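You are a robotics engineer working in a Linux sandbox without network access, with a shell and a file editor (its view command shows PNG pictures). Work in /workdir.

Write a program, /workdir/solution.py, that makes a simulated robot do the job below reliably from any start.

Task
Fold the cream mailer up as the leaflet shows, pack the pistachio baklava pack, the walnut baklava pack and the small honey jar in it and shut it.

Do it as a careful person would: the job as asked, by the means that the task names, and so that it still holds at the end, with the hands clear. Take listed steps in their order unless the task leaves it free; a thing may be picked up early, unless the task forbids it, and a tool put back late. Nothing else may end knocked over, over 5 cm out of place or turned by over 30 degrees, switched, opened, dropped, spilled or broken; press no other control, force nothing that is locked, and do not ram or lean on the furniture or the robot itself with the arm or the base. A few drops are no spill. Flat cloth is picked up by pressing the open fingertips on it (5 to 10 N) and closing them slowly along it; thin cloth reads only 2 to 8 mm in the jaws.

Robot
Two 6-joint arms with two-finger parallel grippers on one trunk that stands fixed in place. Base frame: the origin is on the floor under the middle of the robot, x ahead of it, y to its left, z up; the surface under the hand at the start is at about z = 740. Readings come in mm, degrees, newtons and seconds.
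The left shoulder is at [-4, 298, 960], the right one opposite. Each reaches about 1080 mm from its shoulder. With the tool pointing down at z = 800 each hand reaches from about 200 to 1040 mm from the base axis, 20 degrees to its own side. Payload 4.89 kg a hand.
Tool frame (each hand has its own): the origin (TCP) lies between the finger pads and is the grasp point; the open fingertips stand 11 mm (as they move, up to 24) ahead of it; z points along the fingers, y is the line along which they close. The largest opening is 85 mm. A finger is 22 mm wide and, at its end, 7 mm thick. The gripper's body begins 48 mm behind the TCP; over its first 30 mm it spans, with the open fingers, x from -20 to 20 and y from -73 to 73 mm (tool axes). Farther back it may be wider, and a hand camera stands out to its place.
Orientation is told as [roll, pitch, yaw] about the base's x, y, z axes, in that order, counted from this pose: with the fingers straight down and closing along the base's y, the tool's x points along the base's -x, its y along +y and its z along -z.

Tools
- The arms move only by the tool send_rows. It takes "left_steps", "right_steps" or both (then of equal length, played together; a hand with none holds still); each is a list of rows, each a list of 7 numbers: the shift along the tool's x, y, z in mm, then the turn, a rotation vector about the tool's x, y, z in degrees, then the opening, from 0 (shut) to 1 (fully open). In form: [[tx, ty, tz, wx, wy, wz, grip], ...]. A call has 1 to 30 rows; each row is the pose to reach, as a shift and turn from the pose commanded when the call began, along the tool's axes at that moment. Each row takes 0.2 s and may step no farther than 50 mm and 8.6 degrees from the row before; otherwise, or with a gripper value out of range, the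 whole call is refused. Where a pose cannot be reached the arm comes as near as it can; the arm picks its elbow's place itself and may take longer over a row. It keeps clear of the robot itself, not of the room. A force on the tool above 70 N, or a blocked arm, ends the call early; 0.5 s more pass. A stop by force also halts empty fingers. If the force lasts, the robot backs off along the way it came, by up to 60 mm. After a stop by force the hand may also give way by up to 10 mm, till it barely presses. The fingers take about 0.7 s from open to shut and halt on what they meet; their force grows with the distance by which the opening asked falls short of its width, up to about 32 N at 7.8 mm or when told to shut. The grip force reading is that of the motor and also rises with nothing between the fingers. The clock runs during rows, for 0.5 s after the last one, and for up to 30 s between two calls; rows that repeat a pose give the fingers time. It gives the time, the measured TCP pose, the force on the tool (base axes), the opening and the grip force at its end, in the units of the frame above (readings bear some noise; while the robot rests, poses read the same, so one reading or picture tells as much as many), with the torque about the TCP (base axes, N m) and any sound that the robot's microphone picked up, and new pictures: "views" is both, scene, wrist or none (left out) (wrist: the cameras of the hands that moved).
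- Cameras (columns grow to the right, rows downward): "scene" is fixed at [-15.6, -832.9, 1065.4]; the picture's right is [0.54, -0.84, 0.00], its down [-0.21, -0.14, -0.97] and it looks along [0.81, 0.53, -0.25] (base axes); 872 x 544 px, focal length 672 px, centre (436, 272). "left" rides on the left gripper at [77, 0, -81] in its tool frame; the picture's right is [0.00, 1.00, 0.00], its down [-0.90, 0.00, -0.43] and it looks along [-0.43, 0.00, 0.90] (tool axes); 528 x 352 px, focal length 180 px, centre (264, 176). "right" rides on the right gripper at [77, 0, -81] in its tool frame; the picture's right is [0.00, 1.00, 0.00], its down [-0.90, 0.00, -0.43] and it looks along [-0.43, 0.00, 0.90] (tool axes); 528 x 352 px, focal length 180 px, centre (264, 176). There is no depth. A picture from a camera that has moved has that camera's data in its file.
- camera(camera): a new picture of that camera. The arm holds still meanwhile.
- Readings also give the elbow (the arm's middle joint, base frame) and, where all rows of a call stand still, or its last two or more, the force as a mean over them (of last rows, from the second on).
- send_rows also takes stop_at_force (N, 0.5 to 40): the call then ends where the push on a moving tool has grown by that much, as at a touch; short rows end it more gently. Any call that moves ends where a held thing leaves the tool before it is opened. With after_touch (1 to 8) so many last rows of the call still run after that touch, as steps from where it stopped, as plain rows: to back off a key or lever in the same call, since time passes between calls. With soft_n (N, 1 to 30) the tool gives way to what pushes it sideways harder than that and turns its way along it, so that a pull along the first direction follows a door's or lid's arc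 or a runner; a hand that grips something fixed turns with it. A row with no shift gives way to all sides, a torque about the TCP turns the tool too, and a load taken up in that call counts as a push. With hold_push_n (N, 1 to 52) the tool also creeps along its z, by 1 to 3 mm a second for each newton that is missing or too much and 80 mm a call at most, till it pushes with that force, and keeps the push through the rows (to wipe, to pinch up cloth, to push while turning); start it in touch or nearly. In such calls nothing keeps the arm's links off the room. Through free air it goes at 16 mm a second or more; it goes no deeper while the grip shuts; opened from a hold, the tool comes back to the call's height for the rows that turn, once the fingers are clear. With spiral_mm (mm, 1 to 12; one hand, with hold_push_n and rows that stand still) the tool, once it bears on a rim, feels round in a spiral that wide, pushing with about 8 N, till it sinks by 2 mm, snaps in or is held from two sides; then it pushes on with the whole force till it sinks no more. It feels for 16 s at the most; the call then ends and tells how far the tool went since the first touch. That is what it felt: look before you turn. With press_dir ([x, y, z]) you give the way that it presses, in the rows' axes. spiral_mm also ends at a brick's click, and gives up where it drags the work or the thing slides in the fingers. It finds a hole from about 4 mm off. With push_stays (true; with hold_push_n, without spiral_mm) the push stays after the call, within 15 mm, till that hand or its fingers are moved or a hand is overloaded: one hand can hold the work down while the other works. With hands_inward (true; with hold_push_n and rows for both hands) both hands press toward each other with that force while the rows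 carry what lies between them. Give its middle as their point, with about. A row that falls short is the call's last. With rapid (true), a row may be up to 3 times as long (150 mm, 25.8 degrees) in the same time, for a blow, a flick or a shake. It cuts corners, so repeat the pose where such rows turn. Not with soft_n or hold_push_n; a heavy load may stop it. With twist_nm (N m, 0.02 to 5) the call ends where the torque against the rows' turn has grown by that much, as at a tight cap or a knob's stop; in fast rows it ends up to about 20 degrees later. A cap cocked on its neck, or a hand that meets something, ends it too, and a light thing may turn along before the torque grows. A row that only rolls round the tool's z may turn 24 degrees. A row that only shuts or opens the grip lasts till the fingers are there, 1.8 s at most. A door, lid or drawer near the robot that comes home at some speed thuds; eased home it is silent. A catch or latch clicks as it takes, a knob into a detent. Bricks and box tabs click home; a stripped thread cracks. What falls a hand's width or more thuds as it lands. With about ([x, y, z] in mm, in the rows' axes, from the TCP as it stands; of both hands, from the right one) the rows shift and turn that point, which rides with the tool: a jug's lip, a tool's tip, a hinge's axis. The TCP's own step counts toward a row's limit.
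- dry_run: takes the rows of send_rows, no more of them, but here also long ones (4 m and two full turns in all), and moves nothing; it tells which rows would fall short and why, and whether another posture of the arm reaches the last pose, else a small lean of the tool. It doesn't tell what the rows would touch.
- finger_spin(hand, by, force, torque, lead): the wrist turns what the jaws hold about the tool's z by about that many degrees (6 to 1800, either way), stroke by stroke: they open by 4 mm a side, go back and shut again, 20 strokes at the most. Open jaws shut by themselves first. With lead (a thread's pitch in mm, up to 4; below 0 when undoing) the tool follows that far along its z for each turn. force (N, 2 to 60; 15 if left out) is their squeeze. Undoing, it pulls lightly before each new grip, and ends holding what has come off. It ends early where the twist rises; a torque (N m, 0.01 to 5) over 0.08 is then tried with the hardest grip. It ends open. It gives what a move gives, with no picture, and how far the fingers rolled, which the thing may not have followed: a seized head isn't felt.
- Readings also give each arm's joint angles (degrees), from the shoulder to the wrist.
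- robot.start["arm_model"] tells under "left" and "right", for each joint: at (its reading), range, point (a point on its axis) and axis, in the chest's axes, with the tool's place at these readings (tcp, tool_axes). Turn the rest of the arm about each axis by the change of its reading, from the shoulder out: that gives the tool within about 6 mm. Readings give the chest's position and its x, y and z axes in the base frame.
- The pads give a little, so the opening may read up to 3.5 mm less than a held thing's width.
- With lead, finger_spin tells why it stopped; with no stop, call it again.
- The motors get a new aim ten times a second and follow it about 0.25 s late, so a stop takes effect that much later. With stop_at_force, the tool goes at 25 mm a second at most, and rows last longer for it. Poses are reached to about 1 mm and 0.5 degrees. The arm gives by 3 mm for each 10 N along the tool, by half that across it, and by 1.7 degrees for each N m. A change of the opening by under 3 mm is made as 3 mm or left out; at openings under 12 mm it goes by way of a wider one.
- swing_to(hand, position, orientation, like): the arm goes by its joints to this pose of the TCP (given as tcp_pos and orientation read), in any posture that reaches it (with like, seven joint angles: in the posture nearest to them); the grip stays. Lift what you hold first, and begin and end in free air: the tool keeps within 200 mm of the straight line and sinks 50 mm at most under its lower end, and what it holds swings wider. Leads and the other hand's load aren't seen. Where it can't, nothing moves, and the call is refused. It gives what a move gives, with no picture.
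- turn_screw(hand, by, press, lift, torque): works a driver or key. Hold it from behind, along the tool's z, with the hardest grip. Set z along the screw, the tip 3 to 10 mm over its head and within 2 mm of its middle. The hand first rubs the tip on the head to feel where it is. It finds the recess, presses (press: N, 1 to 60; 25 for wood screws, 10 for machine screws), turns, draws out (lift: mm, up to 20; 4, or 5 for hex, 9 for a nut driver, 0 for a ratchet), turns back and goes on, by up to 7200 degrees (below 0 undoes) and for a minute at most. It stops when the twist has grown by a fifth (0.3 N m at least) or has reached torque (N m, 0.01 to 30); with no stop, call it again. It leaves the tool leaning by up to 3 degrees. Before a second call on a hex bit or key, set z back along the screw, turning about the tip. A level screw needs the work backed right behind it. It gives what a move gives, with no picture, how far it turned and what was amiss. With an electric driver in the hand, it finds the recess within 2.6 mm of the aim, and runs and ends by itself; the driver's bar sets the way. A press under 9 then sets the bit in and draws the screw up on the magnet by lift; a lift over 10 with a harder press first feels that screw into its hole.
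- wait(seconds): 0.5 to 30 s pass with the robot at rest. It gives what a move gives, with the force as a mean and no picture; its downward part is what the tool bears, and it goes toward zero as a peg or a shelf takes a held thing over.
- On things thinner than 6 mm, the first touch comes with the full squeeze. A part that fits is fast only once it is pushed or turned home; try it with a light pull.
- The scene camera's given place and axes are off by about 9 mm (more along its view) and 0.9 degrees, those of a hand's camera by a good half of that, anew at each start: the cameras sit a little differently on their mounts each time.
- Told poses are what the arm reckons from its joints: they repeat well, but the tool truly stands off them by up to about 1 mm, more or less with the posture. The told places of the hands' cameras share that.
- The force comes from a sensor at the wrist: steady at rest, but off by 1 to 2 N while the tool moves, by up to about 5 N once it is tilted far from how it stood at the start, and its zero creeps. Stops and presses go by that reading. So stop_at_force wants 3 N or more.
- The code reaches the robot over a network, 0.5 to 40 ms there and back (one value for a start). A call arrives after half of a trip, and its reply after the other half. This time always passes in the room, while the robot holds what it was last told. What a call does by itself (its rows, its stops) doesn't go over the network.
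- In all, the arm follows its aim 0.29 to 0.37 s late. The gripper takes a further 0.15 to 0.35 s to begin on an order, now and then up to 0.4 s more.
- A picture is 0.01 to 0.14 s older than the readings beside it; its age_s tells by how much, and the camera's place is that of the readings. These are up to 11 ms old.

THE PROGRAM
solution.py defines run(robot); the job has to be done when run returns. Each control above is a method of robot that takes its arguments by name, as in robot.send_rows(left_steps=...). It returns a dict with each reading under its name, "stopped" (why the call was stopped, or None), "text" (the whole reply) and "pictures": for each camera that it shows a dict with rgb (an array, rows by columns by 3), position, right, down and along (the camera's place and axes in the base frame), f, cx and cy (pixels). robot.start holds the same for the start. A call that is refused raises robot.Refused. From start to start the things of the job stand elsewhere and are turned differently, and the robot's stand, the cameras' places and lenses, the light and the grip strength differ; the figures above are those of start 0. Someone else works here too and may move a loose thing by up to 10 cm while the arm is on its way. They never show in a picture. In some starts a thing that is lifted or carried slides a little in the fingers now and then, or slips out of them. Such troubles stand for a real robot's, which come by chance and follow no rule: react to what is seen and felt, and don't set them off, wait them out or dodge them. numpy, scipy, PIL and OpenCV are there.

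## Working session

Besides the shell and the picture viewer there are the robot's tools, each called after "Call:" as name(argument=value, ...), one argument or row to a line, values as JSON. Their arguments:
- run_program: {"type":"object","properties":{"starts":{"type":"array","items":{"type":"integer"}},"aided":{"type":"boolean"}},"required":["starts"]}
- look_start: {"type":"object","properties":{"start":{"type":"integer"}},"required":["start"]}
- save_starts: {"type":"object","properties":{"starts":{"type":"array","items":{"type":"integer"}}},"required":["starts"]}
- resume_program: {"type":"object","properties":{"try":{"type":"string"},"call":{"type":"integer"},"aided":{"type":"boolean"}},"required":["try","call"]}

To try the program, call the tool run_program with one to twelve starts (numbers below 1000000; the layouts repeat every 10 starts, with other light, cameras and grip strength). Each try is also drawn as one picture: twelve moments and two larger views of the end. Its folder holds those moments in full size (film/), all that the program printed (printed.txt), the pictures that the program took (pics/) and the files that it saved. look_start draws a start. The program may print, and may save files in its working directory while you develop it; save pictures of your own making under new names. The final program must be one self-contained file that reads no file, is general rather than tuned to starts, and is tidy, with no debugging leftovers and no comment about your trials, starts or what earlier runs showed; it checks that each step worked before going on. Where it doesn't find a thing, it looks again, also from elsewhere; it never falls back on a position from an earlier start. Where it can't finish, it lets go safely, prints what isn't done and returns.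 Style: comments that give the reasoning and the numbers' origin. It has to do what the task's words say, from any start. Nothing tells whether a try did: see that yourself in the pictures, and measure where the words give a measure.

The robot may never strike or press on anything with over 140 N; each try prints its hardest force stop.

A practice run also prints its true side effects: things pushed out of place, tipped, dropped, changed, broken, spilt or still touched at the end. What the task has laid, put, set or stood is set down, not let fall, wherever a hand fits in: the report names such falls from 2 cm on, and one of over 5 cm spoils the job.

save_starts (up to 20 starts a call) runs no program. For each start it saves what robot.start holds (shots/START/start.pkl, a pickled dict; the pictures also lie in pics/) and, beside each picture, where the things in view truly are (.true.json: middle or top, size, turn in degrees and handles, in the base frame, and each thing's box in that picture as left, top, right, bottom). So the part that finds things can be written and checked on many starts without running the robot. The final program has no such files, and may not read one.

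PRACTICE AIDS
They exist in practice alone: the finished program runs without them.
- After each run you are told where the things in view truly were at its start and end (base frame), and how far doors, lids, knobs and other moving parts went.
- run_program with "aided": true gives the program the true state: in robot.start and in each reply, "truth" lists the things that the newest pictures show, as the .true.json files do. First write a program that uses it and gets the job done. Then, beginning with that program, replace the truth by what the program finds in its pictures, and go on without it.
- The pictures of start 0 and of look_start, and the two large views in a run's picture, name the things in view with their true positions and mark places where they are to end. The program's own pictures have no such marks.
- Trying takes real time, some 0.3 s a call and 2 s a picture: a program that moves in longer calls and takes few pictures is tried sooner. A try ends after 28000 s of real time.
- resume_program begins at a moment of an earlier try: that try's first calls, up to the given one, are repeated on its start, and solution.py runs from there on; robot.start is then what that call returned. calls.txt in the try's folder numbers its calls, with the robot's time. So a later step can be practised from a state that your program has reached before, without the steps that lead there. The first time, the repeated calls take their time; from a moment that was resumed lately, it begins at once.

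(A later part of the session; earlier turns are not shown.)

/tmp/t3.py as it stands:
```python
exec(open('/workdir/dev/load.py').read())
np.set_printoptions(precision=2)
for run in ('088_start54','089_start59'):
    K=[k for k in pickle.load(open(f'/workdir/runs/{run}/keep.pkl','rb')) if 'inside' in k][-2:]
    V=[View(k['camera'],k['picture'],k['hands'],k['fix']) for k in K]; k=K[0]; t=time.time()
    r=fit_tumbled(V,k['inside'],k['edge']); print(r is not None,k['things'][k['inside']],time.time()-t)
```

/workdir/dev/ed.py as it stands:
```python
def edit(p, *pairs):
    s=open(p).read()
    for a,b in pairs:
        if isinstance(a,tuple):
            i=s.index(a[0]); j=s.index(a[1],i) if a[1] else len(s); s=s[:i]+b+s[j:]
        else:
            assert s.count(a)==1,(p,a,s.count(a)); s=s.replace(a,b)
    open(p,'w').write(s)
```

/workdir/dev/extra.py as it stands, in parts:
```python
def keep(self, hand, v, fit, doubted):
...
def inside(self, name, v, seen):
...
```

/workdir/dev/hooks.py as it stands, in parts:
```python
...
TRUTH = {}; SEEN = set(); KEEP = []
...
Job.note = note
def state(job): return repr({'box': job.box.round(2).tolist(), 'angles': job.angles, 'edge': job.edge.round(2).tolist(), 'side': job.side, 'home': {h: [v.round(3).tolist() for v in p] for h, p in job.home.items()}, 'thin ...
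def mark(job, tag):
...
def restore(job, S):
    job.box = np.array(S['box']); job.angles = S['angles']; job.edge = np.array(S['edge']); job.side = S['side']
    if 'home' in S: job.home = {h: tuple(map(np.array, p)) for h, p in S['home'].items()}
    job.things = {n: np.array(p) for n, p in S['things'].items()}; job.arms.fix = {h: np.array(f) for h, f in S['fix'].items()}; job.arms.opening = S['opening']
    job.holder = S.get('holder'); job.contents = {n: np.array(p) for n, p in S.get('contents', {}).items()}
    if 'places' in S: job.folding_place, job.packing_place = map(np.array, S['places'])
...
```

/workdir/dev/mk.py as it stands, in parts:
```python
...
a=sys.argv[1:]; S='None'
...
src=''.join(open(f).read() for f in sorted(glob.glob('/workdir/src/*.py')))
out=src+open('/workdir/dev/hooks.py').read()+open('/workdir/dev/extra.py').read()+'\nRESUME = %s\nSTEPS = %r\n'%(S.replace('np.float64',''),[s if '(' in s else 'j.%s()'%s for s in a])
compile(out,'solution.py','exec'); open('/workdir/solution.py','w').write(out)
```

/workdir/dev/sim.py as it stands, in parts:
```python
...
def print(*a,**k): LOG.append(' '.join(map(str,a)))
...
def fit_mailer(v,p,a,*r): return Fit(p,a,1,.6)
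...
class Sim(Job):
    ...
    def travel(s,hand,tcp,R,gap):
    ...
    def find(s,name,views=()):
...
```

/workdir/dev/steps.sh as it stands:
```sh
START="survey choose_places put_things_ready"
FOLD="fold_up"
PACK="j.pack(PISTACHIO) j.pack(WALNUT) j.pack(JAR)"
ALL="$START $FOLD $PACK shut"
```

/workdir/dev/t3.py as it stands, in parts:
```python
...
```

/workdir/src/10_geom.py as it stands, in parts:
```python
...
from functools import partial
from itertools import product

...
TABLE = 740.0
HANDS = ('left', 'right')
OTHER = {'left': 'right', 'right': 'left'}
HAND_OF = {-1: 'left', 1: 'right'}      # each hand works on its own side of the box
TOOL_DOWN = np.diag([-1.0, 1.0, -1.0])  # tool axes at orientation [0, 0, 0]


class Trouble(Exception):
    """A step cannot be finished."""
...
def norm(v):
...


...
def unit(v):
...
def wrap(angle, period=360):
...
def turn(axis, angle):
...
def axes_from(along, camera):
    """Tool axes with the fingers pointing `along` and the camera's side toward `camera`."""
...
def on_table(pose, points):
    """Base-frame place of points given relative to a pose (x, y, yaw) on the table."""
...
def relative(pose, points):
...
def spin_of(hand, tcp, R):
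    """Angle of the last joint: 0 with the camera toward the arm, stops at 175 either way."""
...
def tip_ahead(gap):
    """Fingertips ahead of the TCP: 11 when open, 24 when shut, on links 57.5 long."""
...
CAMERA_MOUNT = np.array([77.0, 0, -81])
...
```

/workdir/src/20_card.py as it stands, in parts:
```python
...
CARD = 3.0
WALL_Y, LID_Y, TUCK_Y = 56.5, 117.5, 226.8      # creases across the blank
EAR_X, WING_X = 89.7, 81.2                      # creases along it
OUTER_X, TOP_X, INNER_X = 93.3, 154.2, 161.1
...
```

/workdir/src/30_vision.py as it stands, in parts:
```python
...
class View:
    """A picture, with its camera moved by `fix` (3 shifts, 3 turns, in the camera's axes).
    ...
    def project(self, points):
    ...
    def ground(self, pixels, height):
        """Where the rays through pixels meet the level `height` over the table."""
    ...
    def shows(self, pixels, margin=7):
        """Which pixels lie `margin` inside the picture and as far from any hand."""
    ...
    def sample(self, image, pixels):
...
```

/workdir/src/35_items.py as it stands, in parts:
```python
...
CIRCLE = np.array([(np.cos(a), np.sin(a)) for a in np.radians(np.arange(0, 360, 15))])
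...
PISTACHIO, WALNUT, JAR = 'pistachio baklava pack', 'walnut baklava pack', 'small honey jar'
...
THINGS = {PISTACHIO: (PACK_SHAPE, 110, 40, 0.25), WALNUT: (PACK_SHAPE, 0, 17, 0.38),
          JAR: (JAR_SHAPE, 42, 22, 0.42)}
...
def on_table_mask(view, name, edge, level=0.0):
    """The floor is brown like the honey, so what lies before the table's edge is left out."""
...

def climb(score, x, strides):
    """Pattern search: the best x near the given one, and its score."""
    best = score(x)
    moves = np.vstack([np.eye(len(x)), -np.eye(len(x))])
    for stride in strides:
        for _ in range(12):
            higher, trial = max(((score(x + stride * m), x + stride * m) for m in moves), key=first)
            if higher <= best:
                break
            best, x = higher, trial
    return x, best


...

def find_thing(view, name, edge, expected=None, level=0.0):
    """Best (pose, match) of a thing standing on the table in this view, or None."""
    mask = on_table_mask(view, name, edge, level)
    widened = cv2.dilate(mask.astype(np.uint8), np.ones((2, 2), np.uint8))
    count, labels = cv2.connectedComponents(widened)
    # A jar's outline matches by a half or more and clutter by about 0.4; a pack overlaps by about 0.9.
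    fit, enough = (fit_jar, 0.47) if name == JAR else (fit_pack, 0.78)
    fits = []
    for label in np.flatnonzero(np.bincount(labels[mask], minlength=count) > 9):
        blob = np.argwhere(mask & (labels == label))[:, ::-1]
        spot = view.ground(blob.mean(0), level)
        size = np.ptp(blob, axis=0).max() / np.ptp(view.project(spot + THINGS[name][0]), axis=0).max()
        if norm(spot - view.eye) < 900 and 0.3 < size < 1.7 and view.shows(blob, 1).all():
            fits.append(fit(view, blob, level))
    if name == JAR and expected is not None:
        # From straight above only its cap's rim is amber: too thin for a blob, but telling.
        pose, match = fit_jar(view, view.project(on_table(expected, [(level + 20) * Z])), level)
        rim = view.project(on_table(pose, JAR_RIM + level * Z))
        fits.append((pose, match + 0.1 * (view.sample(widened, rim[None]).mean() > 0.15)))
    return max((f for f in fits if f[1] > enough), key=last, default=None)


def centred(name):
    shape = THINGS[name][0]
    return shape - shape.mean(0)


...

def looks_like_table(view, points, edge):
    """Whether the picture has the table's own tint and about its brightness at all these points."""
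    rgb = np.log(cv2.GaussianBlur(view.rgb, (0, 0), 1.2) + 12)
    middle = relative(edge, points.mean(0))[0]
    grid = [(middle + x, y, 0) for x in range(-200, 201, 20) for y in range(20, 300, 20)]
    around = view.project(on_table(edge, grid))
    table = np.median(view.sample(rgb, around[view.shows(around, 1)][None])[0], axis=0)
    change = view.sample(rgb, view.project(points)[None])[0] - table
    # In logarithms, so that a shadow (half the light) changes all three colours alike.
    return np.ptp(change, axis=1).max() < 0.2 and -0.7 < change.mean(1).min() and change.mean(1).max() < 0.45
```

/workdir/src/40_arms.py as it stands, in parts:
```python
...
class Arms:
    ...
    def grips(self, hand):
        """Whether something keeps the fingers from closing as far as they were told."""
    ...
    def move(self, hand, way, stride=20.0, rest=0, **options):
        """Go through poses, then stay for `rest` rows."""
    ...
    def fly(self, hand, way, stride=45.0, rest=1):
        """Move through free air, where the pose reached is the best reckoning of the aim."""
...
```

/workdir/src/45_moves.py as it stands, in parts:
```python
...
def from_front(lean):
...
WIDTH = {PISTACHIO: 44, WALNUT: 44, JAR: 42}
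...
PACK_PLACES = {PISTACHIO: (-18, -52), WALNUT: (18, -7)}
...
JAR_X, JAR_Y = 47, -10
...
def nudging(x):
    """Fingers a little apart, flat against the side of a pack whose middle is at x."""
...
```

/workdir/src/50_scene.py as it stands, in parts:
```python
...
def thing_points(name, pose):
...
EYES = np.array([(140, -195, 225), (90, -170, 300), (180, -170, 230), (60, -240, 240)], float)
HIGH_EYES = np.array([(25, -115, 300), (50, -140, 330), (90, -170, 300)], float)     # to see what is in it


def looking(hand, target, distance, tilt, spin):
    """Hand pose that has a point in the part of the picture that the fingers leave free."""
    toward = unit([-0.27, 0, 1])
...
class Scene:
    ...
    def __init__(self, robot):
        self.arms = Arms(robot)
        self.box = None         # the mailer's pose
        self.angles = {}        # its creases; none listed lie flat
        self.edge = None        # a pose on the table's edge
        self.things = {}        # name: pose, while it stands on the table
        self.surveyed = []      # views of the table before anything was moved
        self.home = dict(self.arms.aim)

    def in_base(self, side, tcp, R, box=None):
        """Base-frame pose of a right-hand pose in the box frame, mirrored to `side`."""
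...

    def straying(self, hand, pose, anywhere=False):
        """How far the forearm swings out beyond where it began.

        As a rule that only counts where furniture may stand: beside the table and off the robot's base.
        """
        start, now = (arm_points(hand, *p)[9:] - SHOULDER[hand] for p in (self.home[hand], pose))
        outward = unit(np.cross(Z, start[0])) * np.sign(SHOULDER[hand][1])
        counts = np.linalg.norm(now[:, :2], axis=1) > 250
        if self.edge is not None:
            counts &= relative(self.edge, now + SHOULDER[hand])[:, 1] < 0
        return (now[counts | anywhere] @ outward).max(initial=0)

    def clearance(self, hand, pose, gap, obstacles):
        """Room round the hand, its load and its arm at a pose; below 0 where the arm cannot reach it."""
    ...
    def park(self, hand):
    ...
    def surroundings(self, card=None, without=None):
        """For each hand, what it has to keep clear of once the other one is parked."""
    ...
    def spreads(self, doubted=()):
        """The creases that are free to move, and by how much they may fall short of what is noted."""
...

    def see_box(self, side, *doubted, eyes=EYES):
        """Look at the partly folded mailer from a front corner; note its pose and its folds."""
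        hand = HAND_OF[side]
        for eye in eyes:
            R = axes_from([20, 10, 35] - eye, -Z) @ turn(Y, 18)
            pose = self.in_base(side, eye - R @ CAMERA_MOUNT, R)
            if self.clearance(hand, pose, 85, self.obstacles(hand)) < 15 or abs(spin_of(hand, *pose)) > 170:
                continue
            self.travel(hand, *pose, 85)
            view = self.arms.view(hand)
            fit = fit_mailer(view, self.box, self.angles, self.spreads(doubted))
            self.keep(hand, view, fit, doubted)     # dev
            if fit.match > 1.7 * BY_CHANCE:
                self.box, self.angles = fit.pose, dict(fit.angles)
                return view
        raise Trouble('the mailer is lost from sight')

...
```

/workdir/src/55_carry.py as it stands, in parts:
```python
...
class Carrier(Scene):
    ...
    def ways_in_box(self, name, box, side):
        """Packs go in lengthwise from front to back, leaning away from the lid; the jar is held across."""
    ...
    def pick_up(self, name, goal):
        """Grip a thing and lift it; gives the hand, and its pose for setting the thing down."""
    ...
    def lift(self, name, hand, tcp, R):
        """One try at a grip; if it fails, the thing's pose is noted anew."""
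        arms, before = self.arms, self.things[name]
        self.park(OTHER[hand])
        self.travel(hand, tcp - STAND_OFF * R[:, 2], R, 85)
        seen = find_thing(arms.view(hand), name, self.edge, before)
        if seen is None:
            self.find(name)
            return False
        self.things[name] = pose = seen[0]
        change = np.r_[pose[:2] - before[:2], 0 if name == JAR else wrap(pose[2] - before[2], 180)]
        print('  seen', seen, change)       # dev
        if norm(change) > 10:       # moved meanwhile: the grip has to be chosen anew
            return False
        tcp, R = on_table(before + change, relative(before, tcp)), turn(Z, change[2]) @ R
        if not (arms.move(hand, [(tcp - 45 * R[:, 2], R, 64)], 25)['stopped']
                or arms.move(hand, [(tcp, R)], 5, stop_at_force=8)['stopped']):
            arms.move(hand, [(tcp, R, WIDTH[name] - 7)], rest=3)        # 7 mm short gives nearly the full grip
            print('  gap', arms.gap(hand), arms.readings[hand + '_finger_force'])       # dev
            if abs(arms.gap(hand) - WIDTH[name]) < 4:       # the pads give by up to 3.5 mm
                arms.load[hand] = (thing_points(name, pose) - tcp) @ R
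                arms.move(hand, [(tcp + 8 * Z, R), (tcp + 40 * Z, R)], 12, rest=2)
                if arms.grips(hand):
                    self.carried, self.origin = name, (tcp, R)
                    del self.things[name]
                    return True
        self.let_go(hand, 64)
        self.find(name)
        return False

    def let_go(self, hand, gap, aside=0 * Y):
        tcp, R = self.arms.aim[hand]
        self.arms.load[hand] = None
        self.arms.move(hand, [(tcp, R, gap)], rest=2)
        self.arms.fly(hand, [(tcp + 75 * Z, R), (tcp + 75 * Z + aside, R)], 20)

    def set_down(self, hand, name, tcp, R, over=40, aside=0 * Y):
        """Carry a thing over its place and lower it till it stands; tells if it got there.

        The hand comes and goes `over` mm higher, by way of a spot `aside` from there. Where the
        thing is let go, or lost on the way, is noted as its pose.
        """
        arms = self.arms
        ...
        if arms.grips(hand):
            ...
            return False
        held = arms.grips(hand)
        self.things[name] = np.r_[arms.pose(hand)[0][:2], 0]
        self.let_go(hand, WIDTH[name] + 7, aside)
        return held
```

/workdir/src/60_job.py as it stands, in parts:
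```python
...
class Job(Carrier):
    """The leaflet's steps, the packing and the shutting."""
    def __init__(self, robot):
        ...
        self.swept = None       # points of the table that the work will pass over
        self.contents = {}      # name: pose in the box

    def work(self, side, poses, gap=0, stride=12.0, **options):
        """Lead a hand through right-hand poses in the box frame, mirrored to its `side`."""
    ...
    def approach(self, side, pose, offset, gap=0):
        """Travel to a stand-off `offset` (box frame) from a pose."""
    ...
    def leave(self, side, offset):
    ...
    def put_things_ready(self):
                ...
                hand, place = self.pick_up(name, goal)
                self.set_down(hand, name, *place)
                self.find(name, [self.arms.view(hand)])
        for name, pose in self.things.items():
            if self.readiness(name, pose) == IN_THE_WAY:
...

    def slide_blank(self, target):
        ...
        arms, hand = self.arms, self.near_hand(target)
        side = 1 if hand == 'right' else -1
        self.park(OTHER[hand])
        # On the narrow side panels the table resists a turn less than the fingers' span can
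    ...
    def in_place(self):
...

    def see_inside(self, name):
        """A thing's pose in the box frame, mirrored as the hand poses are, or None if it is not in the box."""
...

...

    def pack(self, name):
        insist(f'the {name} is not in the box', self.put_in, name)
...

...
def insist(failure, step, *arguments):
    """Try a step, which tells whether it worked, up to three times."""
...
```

View /tmp/a.png

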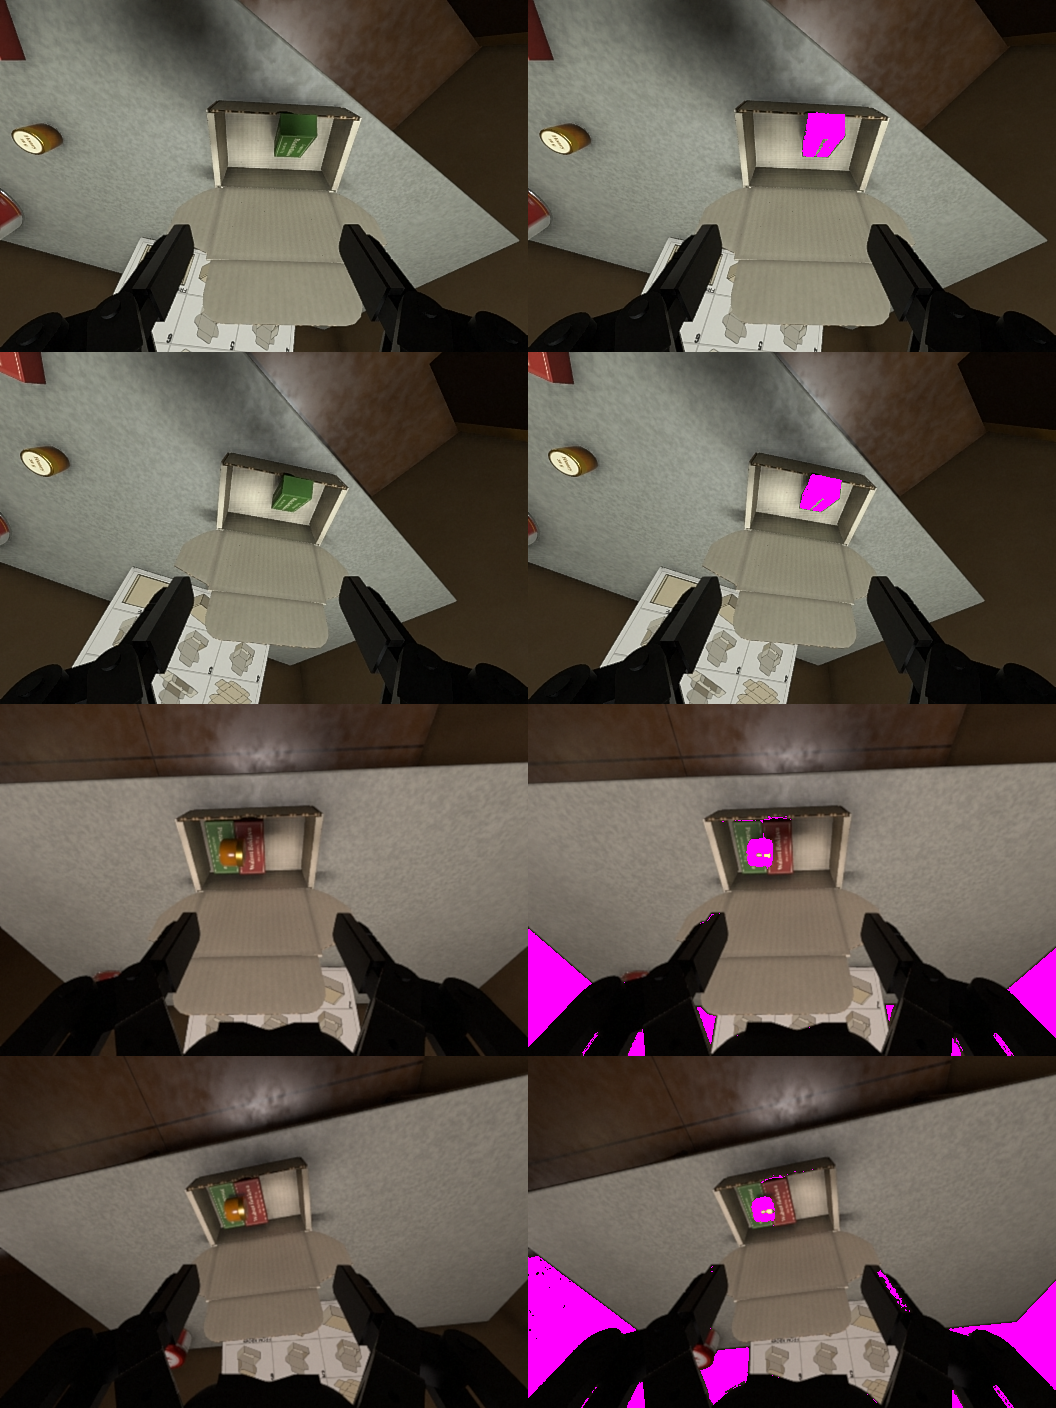

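```bash
cd /workdir; cp -r src /tmp/src_before_recover; python3 - <<'E'
exec(open('dev/ed.py').read())
edit('src/35_items.py',
(("def find_thing(view, name, edge, expected=None, level=0.0):","    if name == JAR and expected is not None:"),
'''def blobs(view, mask, name, level):
    """The pixels of each patch of a mask that shows whole and is about the size of a thing."""
    count, labels = cv2.connectedComponents(widened(mask))
    for label in np.flatnonzero(np.bincount(labels[mask], minlength=count) > 9):
        blob = np.argwhere(mask & (labels == label))[:, ::-1]
        spot = view.ground(blob.mean(0), level)
        size = np.ptp(blob, axis=0).max() / np.ptp(view.project(spot + THINGS[name][0]), axis=0).max()
        if norm(spot - view.eye) < 900 and 0.3 < size < 1.7 and view.shows(blob, 1).all():
            yield blob


def find_thing(view, name, edge, expected=None, level=0.0):
    """Best (pose, match) of a thing standing on the table in this view, or None."""
    mask = on_table_mask(view, name, edge, level)
    # A jar's outline matches by a half or more and clutter by about 0.4; a pack overlaps by about 0.9.
    fit, enough = (fit_jar, 0.47) if name == JAR else (fit_pack, 0.78)
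    fits = [fit(view, blob, level) for blob in blobs(view, mask, name, level)]
'''),
("view.sample(widened, rim[None])","view.sample(widened(mask), rim[None])"),
("def climb(score, x, strides):",'''def widened(mask):
    return cv2.dilate(mask.astype(np.uint8), np.ones((2, 2), np.uint8))


def climb(score, x, strides):'''),
(("def centred(name):","def looks_like_table"),
'''def fit_tumbled(views, name, edge, spot):
    """(middle, axes) of a thing near a spot, however it lies, from its outline in several views; or None."""
    seen = []
    for view in views:
        # Thin fringes of other things' edges may have its colour too.
        mask = cv2.morphologyEx(on_table_mask(view, name, edge).astype(np.uint8), cv2.MORPH_OPEN, np.ones((2, 2)))
        mask = np.roll(mask > 0, (-1, -1), (0, 1))      # an even kernel has shifted it
        near = [blob for blob in blobs(view, mask, name, 30) if norm(view.ground(blob.mean(0), 30) - spot) < 170]
        if near:
            seen.append((view, max(near, key=len)))
    if len(seen) < 2:
        return None
    shape = THINGS[name][0] - THINGS[name][0].mean(0)

    def misfit(x):      # of the outline's tangents, in pixels; a wall may hide some of it, but adds nothing
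        points = x[:3] + shape @ cv2.Rodrigues(x[3:])[0].T
        beyond = np.concatenate([(view.project(points) @ CIRCLE.T).max(0) - (blob @ CIRCLE.T).max(0)
                                 for view, blob in seen])
        return np.where(beyond > 0, np.arctan(beyond), beyond)

    middle = seen[0][0].ground(seen[0][1].mean(0), 30)
    turns = np.radians(list(product((5, 50, 95, 140), (-35, 0, 35), (0, 45, 90, 135))))
    fit = min((least_squares(misfit, np.r_[middle, start], x_scale=[30, 30, 30, 1, 1, 1], max_nfev=25)
               for start in Rotation.from_euler('xyz', turns).as_rotvec()), key=lambda fit: fit.cost)
    middle, axes = fit.x[:3], cv2.Rodrigues(fit.x[3:])[0]
    # The outline leaves open which end is the top: the paler one, with the lettering or the cap.
    topward = 0
    for view, blob in seen:
        _, second, brightest = np.sort(view.rgb[blob[:, 1], blob[:, 0]] + 1).T
        foot, top = view.project(np.array([middle, middle + axes[:, 2]]))
        topward += second / brightest @ (blob - blob.mean(0)) @ (top - foot)
    print('  tumbled', len(seen), np.sqrt(np.mean(fit.fun ** 2)), middle, axes[:, 2], axes[:, 0], topward)      # dev
    if (axes[2, 2] if abs(axes[2, 2]) > 0.75 else topward) < 0:
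        axes = axes * [1, -1, -1]
    return (middle, axes) if np.mean(fit.fun ** 2) < 0.8 else None


'''))
E
sed -i "s/k\['edge'\])/k['edge'],np.array(k['things'][k['inside']]['centre'])+[40,30,0])/" /tmp/t3.py; python3 /tmp/t3.py; python3 - <<'E'
import cv2,numpy as np
m=np.zeros((8,8),np.uint8); m[2:5,2:5]=1
print(cv2.morphologyEx(m,cv2.MORPH_OPEN,np.ones((2,2))))
E
sed -n 1,80p src/30_vision.py
```

```text
  tumbled 2 0.31459974257787005 [ 683.58 -307.45  775.37] [ 0.71 -0.19  0.68] [-0.66  0.15  0.74] 429.4401817341227
True {'name': 'pistachio baklava pack', 'centre': [681.0, -309.0, 785.0], 'size': [88.0, 44.0, 28.0], 'yaw': -14.0, 'tilt': 47, 'foot_top_z': [743.0, 826.0]} 1.14620041847229
  tumbled 2 0.6220015663957268 [716.07 205.8  772.21] [-0.09 -1.   -0.03] [ 0.33  0.   -0.95] -17.042092752293566
True {'name': 'small honey jar', 'centre': [708.0, 212.0, 792.0], 'size': [42.0, 42.0, 33.0], 'yaw': 177.0, 'tilt': 89, 'foot_top_z': [767.0, 817.0]} 0.8350350856781006
[[0 0 0 0 0 0 0 0]
 [0 0 0 0 0 0 0 0]
 [0 0 0 0 0 0 0 0]
 [0 0 0 1 1 1 0 0]
 [0 0 0 1 1 1 0 0]
 [0 0 0 1 1 1 0 0]
 [0 0 0 0 0 0 0 0]
 [0 0 0 0 0 0 0 0]]


# ---------------------------------------------------------------- pictures

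class View:
    """A picture, with its camera moved by `fix` (3 shifts, 3 turns, in the camera's axes).

    `hands` holds each hand's (TCP, axes, opening), so that what they hide is known.
    """

    def __init__(self, camera, picture, hands, fix=np.zeros(6)):
        self.picture = dict(picture)
        if camera in hands:     # tied to the TCP reading, so that eye and hand share their error
            self.picture['position'] = hands[camera][0] + hands[camera][1] @ CAMERA_MOUNT
        self.rgb = np.asarray(picture['rgb'], np.float32)
        self.light = cv2.GaussianBlur(self.rgb[..., 0], (0, 0), 0.6)   # cream is brightest in red
        self.fields = {}        # line fields, by their blur
        self.focus = picture['f']
        self.centre = np.array([picture['cx'], picture['cy']]) - 0.5
        self.correct(fix)
        hidden = np.zeros(self.light.shape, np.uint8)
        for hand, (tcp, R, gap) in hands.items():
            for middle, axes, half in gripper_parts(gap):
                corners = tcp + (middle + (BOX_CORNERS * half) @ axes.T) @ R.T
                if ((corners - self.eye) @ self.axes[2]).min() > 5:
                    pixels = self.project(corners).clip(-9999, 9999).astype(np.int32)
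                    cv2.fillConvexPoly(hidden, cv2.convexHull(pixels), 1)
        hidden[[0, -1]] = hidden[:, [0, -1]] = 1
        self.room = cv2.distanceTransform(1 - hidden, cv2.DIST_L2, 3)

    def correct(self, fix):
        told = np.array([self.picture[k] for k in ('right', 'down', 'along')], float)
        self.eye = np.asarray(self.picture['position'], float) + fix[:3] @ told
        self.axes = cv2.Rodrigues(np.radians(fix[3:]))[0].T @ told

    def project(self, points):
        q = (points - self.eye) @ self.axes.T
        return q[..., :2] / np.maximum(q[..., 2:], 1.0) * self.focus + self.centre

    def ground(self, pixels, height):
        """Where the rays through pixels meet the level `height` over the table."""
        flat = (np.asarray(pixels, float) - self.centre) / self.focus
        rays = flat @ self.axes[:2] + self.axes[2]
        return self.eye + rays * (TABLE + height - self.eye[2]) / np.minimum(rays[..., 2:], -1e-3)

    def shows(self, pixels, margin=7):
        """Which pixels lie `margin` inside the picture and as far from any hand."""
        rows, columns = self.room.shape
        at = np.round(np.clip(pixels, 0, [columns - 1, rows - 1])).astype(int)
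        return self.room[at[..., 1], at[..., 0]] > margin

    def sample(self, image, pixels):
        at = np.clip(pixels, -9, 9999).astype(np.float32)
        return cv2.remap(image, at, None, cv2.INTER_LINEAR, borderMode=cv2.BORDER_REPLICATE)

    def line_field(self, blur):
        """Per pixel the doubled direction of the colour's slope, of length 0 (even) to 1 (sharp line)."""
        if blur not in self.fields:
            light = cv2.GaussianBlur(self.rgb, (0, 0), 0.8)
            bright = cv2.blur(cv2.dilate(light, np.ones((7, 7), np.uint8)), (3, 3)) + 20
            down, right = np.gradient(light, axis=(0, 1)) / bright
            slope = np.sqrt((right ** 2 + down ** 2).mean(2)) + 1e-6
            field = np.dstack([(right ** 2 - down ** 2).mean(2), (2 * right * down).mean(2)])
            field *= ((self.room > 2) / (slope * (slope + 0.03)))[..., None]      # 3 % a pixel counts half
            self.fields[blur] = cv2.GaussianBlur(field.astype(np.float32), (0, 0), blur)
        return self.fields[blur]

    def response(self, pixels, across, blur):
        """How well there is a line with the normal `across` at each pixel (rows by columns of them)."""
        field, x, y = self.sample(self.line_field(blur), pixels), across[..., 0], across[..., 1]
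        return field[..., 0] * (x ** 2 - y ** 2) + field[..., 1] * 2 * x * y

    def edges(self, points, normals, reach):
        """For rim points, the steepest drop of light within `reach` pixels along the normal.

        Gives the pixels of the drops, the picture's normals there and which were found.
        """
        pixels = self.project(points)
        tangent = self.project(points + np.cross(Z, normals)) - pixels
        across = tangent[:, ::-1] * [1, -1] / (np.linalg.norm(tangent, axis=1, keepdims=True) + 1e-9)
```

```bash
cd /workdir; python3 - <<'E'
exec(open('dev/ed.py').read())
edit('src/35_items.py',
("""        _, second, brightest = np.sort(view.rgb[blob[:, 1], blob[:, 0]] + 1).T
        foot, top = view.project(np.array([middle, middle + axes[:, 2]]))
        topward += second / brightest @ (blob - blob.mean(0)) @ (top - foot)
""","""        hull = np.argwhere(cv2.fillConvexPoly(np.zeros_like(view.light), cv2.convexHull(blob.astype(np.int32)), 1))
        _, second, brightest = np.sort(view.rgb[tuple(hull.T)] + 1).T
        foot, top = view.project(np.array([middle, middle + axes[:, 2]]))
        topward += second / brightest @ (hull - hull.mean(0))[:, ::-1] @ (top - foot)
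"""),
("""    shape = THINGS[name][0] - THINGS[name][0].mean(0)
""","""    shape = centred(THINGS[name][0])
"""),
("""def widened(mask):""",'''def centred(points):
    return points - (points.min(0) + points.max(0)) / 2


def widened(mask):'''))
edit('src/50_scene.py',
("# name: pose, while it stands on the table","# name: pose, on the table or in the box, unless it is in a hand"),
(("    def see_box(self, side, *doubted, eyes=EYES):","            fit = fit_mailer(view, self.box, self.angles, self.spreads(doubted))"),
'''    def views_from(self, side, eyes, target):
        """Views of a target from those camera places (box frame, mirrored to `side`) that a hand gets to."""
        hand = HAND_OF[side]
        for eye in eyes:
            R = axes_from(target - eye, -Z) @ turn(Y, 18)
            pose = self.in_base(side, eye - R @ CAMERA_MOUNT, R)
            if self.clearance(hand, pose, 85, self.obstacles(hand)) >= 15 and abs(spin_of(hand, *pose)) <= 170:
                self.travel(hand, *pose, 85)
                yield self.arms.view(hand)

    def see_box(self, side, *doubted, eyes=EYES):
        """Look at the partly folded mailer from a front corner; note its pose and its folds."""
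        for view in self.views_from(side, eyes, np.array([20, 10, 35])):
'''),
("self.keep(hand, view, fit, doubted)","self.keep(HAND_OF[side], view, fit, doubted)"),
("""# to see what is in it
""","""# to see what is in it
# Far apart, to tell how a dropped thing lies; from that thing, and the later ones are spares.
ROUND_EYES = np.array([(-110, -70, 270), (110, -70, 270), (0, -130, 240), (-90, -160, 290), (90, -160, 290),
                       (0, -240, 250)], float)
"""))
edit('src/10_geom.py',
("from itertools import product","from itertools import islice, product"),
("""of the box
TOOL_DOWN""","""of the box
SIDE_OF = {hand: side for side, hand in HAND_OF.items()}
TOOL_DOWN"""))
edit('src/55_carry.py',
("""        self.let_go(hand, 64)
        self.find(name)
        return False
""","""        self.let_go(hand, 64)
        self.recover(hand, name)
        return False
"""),
(("    def let_go(self, hand, gap, aside=0 * Y):","    def set_down("),
'''    def let_go(self, hand, gap, aside=0 * Y):
        tcp, R = self.arms.aim[hand]
        self.arms.load[hand] = None
        self.arms.move(hand, [(tcp, R, gap)], rest=2)
        out = tcp + 75 * (Z if abs(R[2, 1]) < 0.2 else -R[:, 2])        # a finger may lie under the thing
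        self.arms.fly(hand, [(out, R), (out + aside, R)], 20)

'''),
("""        held = arms.grips(hand)
        self.things[name] = np.r_[arms.pose(hand)[0][:2], 0]
        self.let_go(hand, WIDTH[name] + 7, aside)
        return held
""",'''        arrived = norm(arms.pose(hand)[0] - tcp) < 25       # a slip so near its place does no harm
        self.things[name] = np.r_[arms.pose(hand)[0][:2], 0]
        self.let_go(hand, arms.opening[hand] + 14, aside)
        return arrived

    # ------------------------------------------------------------ after a slip

    def recover(self, hand, name):
        """Look how a thing lies that has left the hand; stand it on the table, and note its pose.

        Tells whether it is there now, rather than in the box where no grip gets at it.
        """
        for _ in range(5):
            side, spot = SIDE_OF[hand], on_table(self.things[name], 30 * Z)
            target = relative(self.box, spot) * [side, 1, 1]
            if self.angles and norm(target) < 200:      # it may have hit the box
                self.see_box(side, eyes=HIGH_EYES)
            views = list(islice(self.views_from(side, target + ROUND_EYES, target), 3))
            lie = fit_tumbled(views, name, self.edge, spot)
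            self.lying(hand, name, views, lie)      # dev
            if lie is None:
                break
            self.things[name] = np.r_[lie[0][:2], 0]
            in_box = bool(self.angles) and (abs(relative(self.box, lie[0])[:2]) < [OUTER_X, WALL_Y]).all()
            if lie[1][2, 2] > 0.9 and not in_box:
                break
            margin, hand, grip = self.grip_on(name, *lie)
            print('  grip on', margin, hand, grip[1][:, 2], grip[2])        # dev
            if margin < 0:
                if in_box:
                    return False
                break
            self.stand_up(name, hand, grip, *lie)
        self.find(name)
        return True

    def grip_on(self, name, middle, axes):
        """(merit, hand, (TCP, axes, opening)) of the best grip on a thing, however it lies.

        The fingers close level and where the thing is narrowest, so that it settles between them.
        """
        yaws, obstacles = np.arange(0, 360, 5), self.surroundings(without=name)
        widths = np.array([np.ptp(THINGS[name][0] @ axes.T @ turn(Z, yaw)[:, 0]) for yaw in yaws])
        narrow = widths < np.minimum(np.roll(widths, 1), np.roll(widths, -1)).clip(max=58) + 0.05
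        depths = (8, 3) if name == JAR and axes[2, 2] < 0.9 else (8, 3, -2)     # of the tips, past its middle
        options = [(-1, HANDS[0], None)]
        for (yaw, width), hand, tilt, depth in product(np.c_[yaws, widths][narrow], HANDS, range(-45, 46, 15), depths):
            R, gap = turn(Z, yaw) @ from_front(tilt), width + 13
            tcp = middle + (depth - tip_ahead(width)) * R[:, 2]
            margin = self.margin(hand, (tcp, R), None)
            for back in (0, 40, 80):
                if margin > 0:
                    room = self.clearance(hand, (tcp - back * R[:, 2], R), gap, obstacles[hand])
                    margin = min(margin, 5 * (room - 1))
            if margin > 0:      # best are fingers that already point toward the thing's foot
                merit = 20 + min(margin, 25) + 0.5 * depth - 12 * R[:, 2] @ axes[:, 2] - 0.05 * abs(tilt)
                options.append((merit, hand, (tcp, R, gap)))
        return max(options, key=first)

    def stand_up(self, name, hand, grip, middle, axes):
        """Pick a thing up however it lies, and set it down on the table as upright as the hand can."""
        arms, (tcp, R, gap) = self.arms, grip
        pose = self.things.pop(name)
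        self.park(OTHER[hand])
        self.travel(hand, tcp - 80 * R[:, 2], R, gap)
        self.things[name] = pose
        if not arms.move(hand, [(tcp, R)], 5, stop_at_force=8)['stopped']:
            arms.move(hand, [(tcp, R, gap - 26)], rest=4)
        print('  gripped', arms.gap(hand), gap, arms.pose(hand)[0] - tcp)       # dev
        if not arms.grips(hand):
            return self.let_go(hand, gap)
        # The pads have squared it. From top to bottom the things measure 33 mm at most, across 42 or more.
        up = R.T @ axes[:, 2]
        squared = np.sign(up[1]) * Y if arms.gap(hand) < 36 else unit(up * [1, 0, 1])
        axes = cv2.Rodrigues(np.cross(up, squared))[0] @ R.T @ axes
        arms.load[hand] = centred(thing_points(name, np.zeros(3))) @ axes.T + (middle - tcp) @ R * [1, 0, 1]
        del self.things[name]
        self.carried, self.origin = name, self.righted(hand, squared)
        arms.move(hand, [(tcp + 8 * Z, R), (tcp + 70 * Z, R)], 12, rest=2)
        self.set_down(hand, name, *self.origin)

    def righted(self, hand, up):
        """Hand pose for putting the load on a free spot, with its `up` (tool axes) turned upward.

        The hand leans by 45 degrees at most; from there the thing tips over onto its foot.
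        """
        load, obstacles, options = self.arms.load[hand], self.surroundings()[hand], []
        axis, wanting = np.cross(up, Z) + 1e-6 * Y, np.degrees(np.arccos(np.clip(-up[2], -1, 1)))
        spots = [self.origin[0]] + [on_table(self.box, [x, y, 0]) for x in (-200, 200) for y in (0, 40)] * bool(self.angles)
        for spot, yaw, lean in product(spots, range(0, 360, 30), {min(wanting, most) for most in (45, 25)}):
            R = turn(Z, yaw) @ TOOL_DOWN @ turn(axis, -lean)
            points = load @ R.T
            tcp = np.r_[(spot - points.mean(0))[:2], TABLE - points[:, 2].min() - 5]     # its touch ends the way down
            margin = min(self.margin(hand, (tcp, R), None), 2 * self.clearance(hand, (tcp + 12 * Z, R), 64, obstacles),
                         relative(self.edge, spot)[1] - 50, obstacles.query(tcp + points)[0].min() - 10)
            options.append((min(margin, 10) + 0.1 * margin + 0.2 * lean, tcp, R))
        print('  righted', max(options, key=first)[0], wanting, relative(self.box, max(options, key=first)[1]))     # dev
        return max(options, key=first)[1:]
'''))
edit('src/60_job.py',
("""        self.contents = {}      # name: pose in the box
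""",""),
("""                self.set_down(hand, name, *place)
                self.find(name, [self.arms.view(hand)])
""","""                if self.set_down(hand, name, *place):
                    self.find(name, [self.arms.view(hand)])
                else:
                    self.recover(hand, name)
"""),
("        side = 1 if hand == 'right' else -1\n","        side = SIDE_OF[hand]\n"),
(("    def see_inside(self, name):","    def pack(self, name):"),
'''    def in_box(self, name):
        """A thing's pose in the box frame, mirrored as the hand poses are."""
        x, y, _ = relative(self.box, on_table(self.things[name], np.zeros(3)))
        return np.array([self.side * x, y, wrap(self.things[name][2] - self.box[2] - 90, 180)])

    def see_inside(self, name):
        """Tells whether a thing stands on the box's floor; if so, its pose is noted."""
        expected = np.r_[on_table(self.box, [self.side * JAR_X, JAR_Y, 0])[:2], 0]
        for skip in range(2):
            view = self.see_box(self.side, eyes=HIGH_EYES[skip:])
            seen = find_thing(view, name, self.edge, expected, CARD)
            self.inside(name, view, seen)       # dev
            if seen is not None and self.encloses(on_table(seen[0], np.zeros(3))):
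                self.things[name] = seen[0]
                return True
        return False

    def put_in(self, name):
        if not self.in_place():
            insist('the box is not where it can be packed', self.move_box)
        hand, place = self.pick_up(name, self.ways_in_box(name, self.box, self.side))
        arrived = self.set_down(hand, name, *place, 80, turn(Z, self.box[2]) @ Y * -9)      # clear of the lid
        if not arrived and self.recover(hand, name):        # even what has dropped in is set down anew
            return False
        self.park(HAND_OF[-self.side])
        if self.see_inside(name):
            return True
        if not arrived or not self.recover(HAND_OF[self.side], name):
            raise Trouble(f'the {name} lies askew in the box')
        return False

    def nudge(self, name):
        """Push a pack aside along the floor; the light box may follow by a few mm."""
        side, (x, _, yaw), goal = self.side, self.in_box(name), PACK_PLACES[name][1]
        entry = nudging(x + 7 + 11 * abs(np.tan(np.radians(yaw))))
        self.approach(side, entry, 65 * Z, entry[2])
        if not self.work(side, [entry], stride=5, stop_at_force=8)['stopped']:
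            self.work(side, [nudging(goal)], stride=5, rest=2)
            self.work(side, [nudging(goal + 4)])
        self.leave(side, 70 * Z)
        return self.see_inside(name) and self.in_box(name)[0] < goal + 10

'''))
edit('src/55_carry.py',
("            in_box = bool(self.angles) and (abs(relative(self.box, lie[0])[:2]) < [OUTER_X, WALL_Y]).all()\n","            in_box = self.encloses(lie[0])\n"))
edit('src/50_scene.py',
("    def straying(self, hand","""    def encloses(self, point):
        \"\"\"Whether the mailer is folded up, with this point between its walls or over them.\"\"\"
        return bool(self.angles) and (abs(relative(self.box, point)[:2]) < [WING_X, WALL_Y]).all()

    def straying(self, hand"""))
edit('dev/hooks.py',
(" 'contents': {n: p.round(1).tolist() for n, p in job.contents.items() if p is not None},",""),
("; job.contents = {n: np.array(p) for n, p in S.get('contents', {}).items()}","\n    for n, p in S.get('contents', {}).items(): job.things[n] = np.r_[on_table(job.box, [job.side * p[0], p[1], 0])[:2], p[2] + job.box[2] + 90]"))
open('dev/extra.py','a').write('''def lying(self, hand, name, views, lie):
    for v in views: KEEP.append(dict(camera=hand, picture=v.picture, hands=v.hands, fix=self.arms.fix[hand], edge=self.edge, box=self.box.copy(), lying=name, spot=on_table(self.things[name], 30 * Z), things={n: TRUTH.get(n) for n in THINGS}))
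    t = TRUTH.get(name)
    print('  lying', len(KEEP) - len(views), len(views), name[:4], None if lie is None else (relative(self.box, lie[0]), 'tilt %.0f' % np.degrees(np.arccos(lie[1][2, 2]))), *(('true', relative(self.box, t['centre']), t.get('tilt')) if t else ()))
Job.lying = lying
_vi = View.__init__
def _view_init(self, camera, picture, hands, *a): _vi(self, camera, picture, hands, *a); self.hands = hands
View.__init__ = _view_init
''')
E
python3 /tmp/t3.py; grep -n "WING_X\s*[=,]\|OUTER_X" src/20_card.py | head -5; grep -n contents dev/*.py | cut -c1-150; cat dev/sim.py
```

```text
  tumbled 2 0.31459974257787005 [ 683.58 -307.45  775.37] [ 0.71 -0.19  0.68] [-0.66  0.15  0.74] 503.52853642358224
True {'name': 'pistachio baklava pack', 'centre': [681.0, -309.0, 785.0], 'size': [88.0, 44.0, 28.0], 'yaw': -14.0, 'tilt': 47, 'foot_top_z': [743.0, 826.0]} 1.3004934787750244
  tumbled 2 0.6220019161763027 [716.07 205.8  772.21] [-0.09 -1.   -0.03] [ 0.33  0.   -0.95] -35.16372612054285
True {'name': 'small honey jar', 'centre': [708.0, 212.0, 792.0], 'size': [42.0, 42.0, 33.0], 'yaw': 177.0, 'tilt': 89, 'foot_top_z': [767.0, 817.0]} 0.914299726486206
9:EAR_X, WING_X = 89.7, 81.2                      # creases along it
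10:OUTER_X, TOP_X, INNER_X = 93.3, 154.2, 161.1
26:        'floor': panel(None, (0, 0), X, both([(OUTER_X, -WALL_Y), (OUTER_X, WALL_Y)])),
29:        'lid': panel('back', (0, LID_Y), Y, both([(WING_X, LID_Y), (WING_X, TUCK_Y)])),
33:    wing = [(WING_X, 119.5), (101, 126.5), (113, 137), (124.5, 151), (133.8, 168),
dev/hooks.py:49:    for n, p in S.get('contents', {}).items(): job.things[n] = np.r_[on_table(job.box, [job.side * p[0], p[1], 0])[:2], p[2] + job.box
"""offline check of the planning with a perfect robot: sim.py start... (rN = random layout)"""
exec(open('/workdir/dev/load.py').read())
import traceback,io
_print=print; LOG=[]
def print(*a,**k): LOG.append(' '.join(map(str,a)))
class Fake:
    Refused=ValueError
    def __init__(s,st):
        s.start={k:v for k,v in st.items()}; s.aim={h:p[:2] for h,p in hands_of(st).items()}; s.g={h:85. for h in HANDS}; s.min={}; s.tag=''; s.t=0
    def low(s,k,v):
        if v<s.min.get(k,(1e9,))[0]: s.min[k]=(round(float(v)),s.tag)
    def reply(s,**k):
        r={'stopped':None,'text':'','t':s.t,**k}
        for h in HANDS:
            p,R=s.aim[h]; r[h+'_tcp_pos']=p; r[h+'_orientation']=Rotation.from_matrix(R@TOOL_DOWN).as_euler('xyz',degrees=True); r[h+'_ft_force']=[0,0,30]; r[h+'_finger_force']=0
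            g=s.g[h]; r[h+'_finger_gap']=g+7 if g in (37,35,4) else max(g,3)
        return r
    def wait(s,seconds): return s.reply()
    def send_rows(s,**o):
        st=[f.name for f in traceback.extract_stack()]; s.tag='/'.join(n for n in st[:-1] if n not in ('<module>','one','insist','<genexpr>','move','play','fly','work','approach'))[-60:]
        for h in HANDS:
            rows=o.get(h+'_steps')
            if rows is None: continue
            assert 1<=len(rows)<=30
            p0,R0=s.aim[h]; g=OTHER[h]; other=cKDTree(arm_points(g,*s.aim[g])); oh=hand_points(*s.aim[g],s.g[g])
            for r in rows:
                p,R=p0+R0@r[:3],R0@Rotation.from_rotvec(r[3:6],degrees=True).as_matrix()
                assert norm(p-s.aim[h][0])<=50 and norm(turn_vector(s.aim[h][1].T@R))<=8.6,s.tag
                s.aim[h]=p,R; s.g[h]=round(r[6]*85,3); A=arm_points(h,p,R)
                s.low('reach',spare_reach(h,p,R)); s.low('spin',175-abs(spin_of(h,p,R))); q5=wrist_bend(*wrist_link(h,p,R[:,2])); s.low('q5',min(273-q5,q5)); s.low('q6',90-abs(np.degrees(np.arcsin(R[:,2]@np.cross(Z,unit(wrist_link(h,p,R[:,2])[1]*[1,1,0])))))); s.low('stray',-s.job.straying(h,(p,R)))
                s.low('arm-arm',other.query(A)[0].min()-110); s.low('arm-hand',min(other.query(hand_points(p,R,s.g[h]))[0].min(),cKDTree(oh).query(A)[0].min())-55)
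                s.t+=.2
        return s.reply(heard='click, click')
class V: pass
def fit_blank(v,p): return p,1.0
def fit_mailer(v,p,a,*r): return Fit(p,a,1,.6)
def calibrate(v,p): return np.ones(6),p[0],.1
def find_table_edge(*a): return W['edge']
def find_thing(v,n,e,expected=None,level=0): return (W[n].copy(),.9)
Arms.view=lambda s,*a:V()
class Sim(Job):
    def spot_blank(s): return W['box']
    def note(s,*a): pass
    def seat_tabs(s,*a): s.arms.clicks+=2
    keep=mark=inside=held=note
    def bare(s,P):
        q=relative(s.edge,P); return q[:,1].max()<340 and q[:,1].min()>0 and all(np.linalg.norm(P[:,:2]-W[n][:2],axis=1).min()>50 for n in THINGS)
    def travel(s,hand,tcp,R,gap):
        L=s.arms.load[hand]
        if L is not None:
            t0=time.time(); way=s.free_way(hand,tcp,R,gap); s.slow=max(s.slow,time.time()-t0); P=s.arms.steps(hand,way,10); Q=[p+L@r.T for p,r,_ in P]
            h=np.array([q[:,2].min()-TABLE for q in Q]); d=np.array([relative(s.edge,q.mean(0))[1] for q in Q]); b=relative(s.box,Q[0].mean(0))
            s.carries.append('%s%s%s(%d,%d) h%d d%d n%d%s'%(s.carried[0],hand[0],'>' if s.angles else '~',b[0]*s.side,b[1],h.max(),d.min(),len(s.arms.steps(hand,way,45)),'!'*(len(way[0])==3)))
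        return super().travel(hand,tcp,R,gap)
    def set_down(s,hand,name,tcp,R,*more):
        r=super().set_down(hand,name,tcp,R,*more); c=R[:,1]; W[name]=np.r_[(tcp+tip_ahead(44)*R[:,2])[:2],np.degrees(np.arctan2(c[1],c[0]))+90]; return r
    def find(s,name,views=()):
        if name in s.things and s.drawn: W[name]=s.things[name]
        return super().find(name,views)
    def free_way(s,hand,tcp,R,gap):
        try: return super().free_way(hand,tcp,R,gap)
        except Trouble:
            ob=s.obstacles(hand); start=s.arms.aim[hand]; end=(tcp,R)
            def ea(p,up,back): return p[0]+up*Z+back*unit((SHOULDER[hand]-p[0])*[1,1,0]),p[1]
            _print('  from',start[0],start[1][:,2],'to',tcp,R[:,2],'spins',round(spin_of(hand,*start)),round(spin_of(hand,*end)),'other',s.arms.aim[OTHER[hand]][0],'box',s.box)
            for up,back in ((0,0),(50,0),(110,30),(190,70),(150,200),(280,130)):
                c=[ea(start,up,back),ea(end,up,back),end] if up else [end]; P=[p for a,b in zip([start]+c,c) for p in blend(hand,a,b,18)]
                M=np.array([[arm_room(hand,p,ob),distance_to_hand(ob.data,*p,gap),4*spare_reach(hand,*p),-s.straying(hand,p),s.clearance(hand,p,gap,ob)] for p in P])
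                _print('   ',up,back,'arm/hand/reach/stray/all',M.min(0),(M.argmin(0)/len(P)),'ends',M[0,3],M[-1,3])
            raise
    drawn=False; slow=0
    def draw_aside(s,*a): s.drawn=True; super().draw_aside(*a); s.drawn=False
    def nudge(s,name):
        W[name]=np.r_[on_table(s.box,[s.side*PACK_PLACES[name][1],0,0])[:2],s.box[2]+90]; return super().nudge(name)
def one(a):
    global W
    LOG.clear()
    rnd=a.startswith('r'); n=int(a.lstrip('r')); st,th=shot(n%20 if rnd else n); box=tp(th['cream mailer'])
    edge=np.array([589.5,-274.6,-135.]) if box[1]<0 else np.array([611 if n%10 in (7,9) else 662,329,-90.])
    W={'box':box,'edge':edge,**{k:tp(th[k]) for k in THINGS}}
    if rnd:
        rng=np.random.default_rng(n); U=rng.uniform
        def at(x,y,a): return np.r_[on_table(edge,[x,y,0])[:2],edge[2]+a]
        while True:
            W['box']=at(U(-100,90),U(80,175),U(-30,30)); taken=on_table(W['box'],card_points({}))
            if relative(edge,taken)[:,1].min()>-60: break
        for k in THINGS:
            while True:
                q=at(U(200,440)*(1 if k==JAR else -1),U(60,310),U(-180,180)); P=thing_points(k,q)
                if cKDTree(taken[:,:2]).query(P[:,:2])[0].min()>20 and relative(edge,P)[:,1].min()>15 and min(norm(q[:2]-SHOULDER[h][:2]) for h in HANDS)<1055: break
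            W[k]=q; taken=np.vstack([taken,P])
        LOG.append(str({k:relative(edge,on_table(p,0*Z))[:2].round() for k,p in W.items()}))
    f=Fake(st); j=f.job=Sim(f); j.carries=[]; t=time.time(); res='ok'
    try:
        j.survey(); j.choose_places(); j.put_things_ready(); j.fold_up()
        for k in THINGS: j.pack(k)
        j.shut()
    except Trouble as e: res='TROUBLE %s at %s'%(e,'/'.join(x.name for x in traceback.extract_tb(e.__traceback__))[-80:]); pickle.dump((j.box,j.angles,j.things,j.edge,j.arms.aim,j.arms.load,j.arms.opening,j.home,W),open(f'/tmp/sim{a}.pkl','wb'))
    open(f'/tmp/sim{a}.log','w').write('\n'.join(LOG))
    _print(a,res,'cpu %.0f'%(time.time()-t),'plan %.1f'%j.slow,'side',j.side,'fold',j.folding_place.round(),'pack',relative(j.edge,on_table(j.packing_place,0*Z))[1].round(),round(wrap(j.packing_place[2]-j.edge[2])),'draws',sum('draw' in l for l in LOG),{k:v if v[0]<{'stray':-400,'reach':5,'spin':8}.get(k,15) else v[0] for k,v in f.min.items()},'\n     ',' | '.join(j.carries),flush=True)
for a in sys.argv[1:]: one(a)
```

```bash
cd /workdir; python3 - <<'E'
exec(open('dev/ed.py').read())
edit('src/55_carry.py',
("self.let_go(hand, arms.opening[hand] + 14, aside)","self.let_go(hand, arms.gap(hand) + 9, aside)"),
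("""        pose = self.things.pop(name)
        self.park(OTHER[hand])
        self.travel(hand, tcp - 80 * R[:, 2], R, gap)
        self.things[name] = pose
""","""        self.park(OTHER[hand])
        self.travel(hand, tcp - 80 * R[:, 2], R, gap)
"""),
("arms.move(hand, [(tcp, R, gap - 26)], rest=4)","arms.move(hand, [(tcp, R, 21)], rest=4)"),
("""        spots = [self.origin[0]] + [on_table(self.box, [x, y, 0]) for x in (-200, 200) for y in (0, 40)] * bool(self.angles)
""","""        spots = [here := self.arms.aim[hand][0]]
        if self.angles and self.origin:     # where it came from is free, and so is where the blank's sides lay
            spots += [self.origin[0], *on_table(self.box, list(product((-200, 200), (0, 40), [0])))]
"""),
("options.append((min(margin, 10) + 0.1 * margin + 0.2 * lean, tcp, R))","options.append((min(margin, 10) + 0.1 * margin + 0.2 * lean - 0.01 * norm(spot - here), tcp, R))"),
("spots = [here := self.arms.aim[hand][0]]","here = self.arms.aim[hand][0]\n        spots = [here]"),
("print('  grip on', margin, hand, grip[1][:, 2], grip[2])","print('  grip on', margin, hand, grip and (grip[1][:, 2] @ turn(Z, self.box[2]), grip[1][:, 1] @ turn(Z, self.box[2]), grip[2]))"))
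open('dev/extra.py','a').write('''def drop2(j, **when):
    """at a thing's next carries: go to (x, y, z, rx, ry, rz) in the mirrored box frame and open the fingers"""
    travel = j.travel; a = j.arms
    def dropping(hand, tcp, R, gap):
        key = j.carried and j.carried[0]
        if a.load[hand] is None or not when.get(key) or not j.encloses(tcp): return travel(hand, tcp, R, gap)
        d = np.array(when[key].pop(0), float); p = on_table(j.box, d[:3] * [j.side, 1, 1]); B = turn(Z, j.box[2])
        R = cv2.Rodrigues(np.radians(B @ (np.r_[d[3:], 0, 0, 0][:3] * [1, j.side, j.side])))[0] @ R
        travel(hand, p, R, gap)
        if not a.grips(hand): return
        print('  DROP', j.carried, d, 'height', (p + a.load[hand] @ R.T)[:, 2].min() - TABLE)
        a.move(hand, [(p, R, 70)], rest=2); a.move(hand, [(p, R, gap)], rest=3); a.aim[hand] = a.pose(hand)
    j.travel = dropping
''')
edit('dev/sim.py',("keep=mark=inside=held=note","keep=mark=inside=held=lying=note"))
E
. dev/steps.sh; python3 dev/mk.py 084_start54:fold_up 'drop2(j,p=[(-18,-25,110)],w=[(-40,-9,110,0,0,20)],s=[(-20,-10,115,40,0,0)])' $PACK 'tell(j)'
```

```text
resume 084_start54 call 206
```

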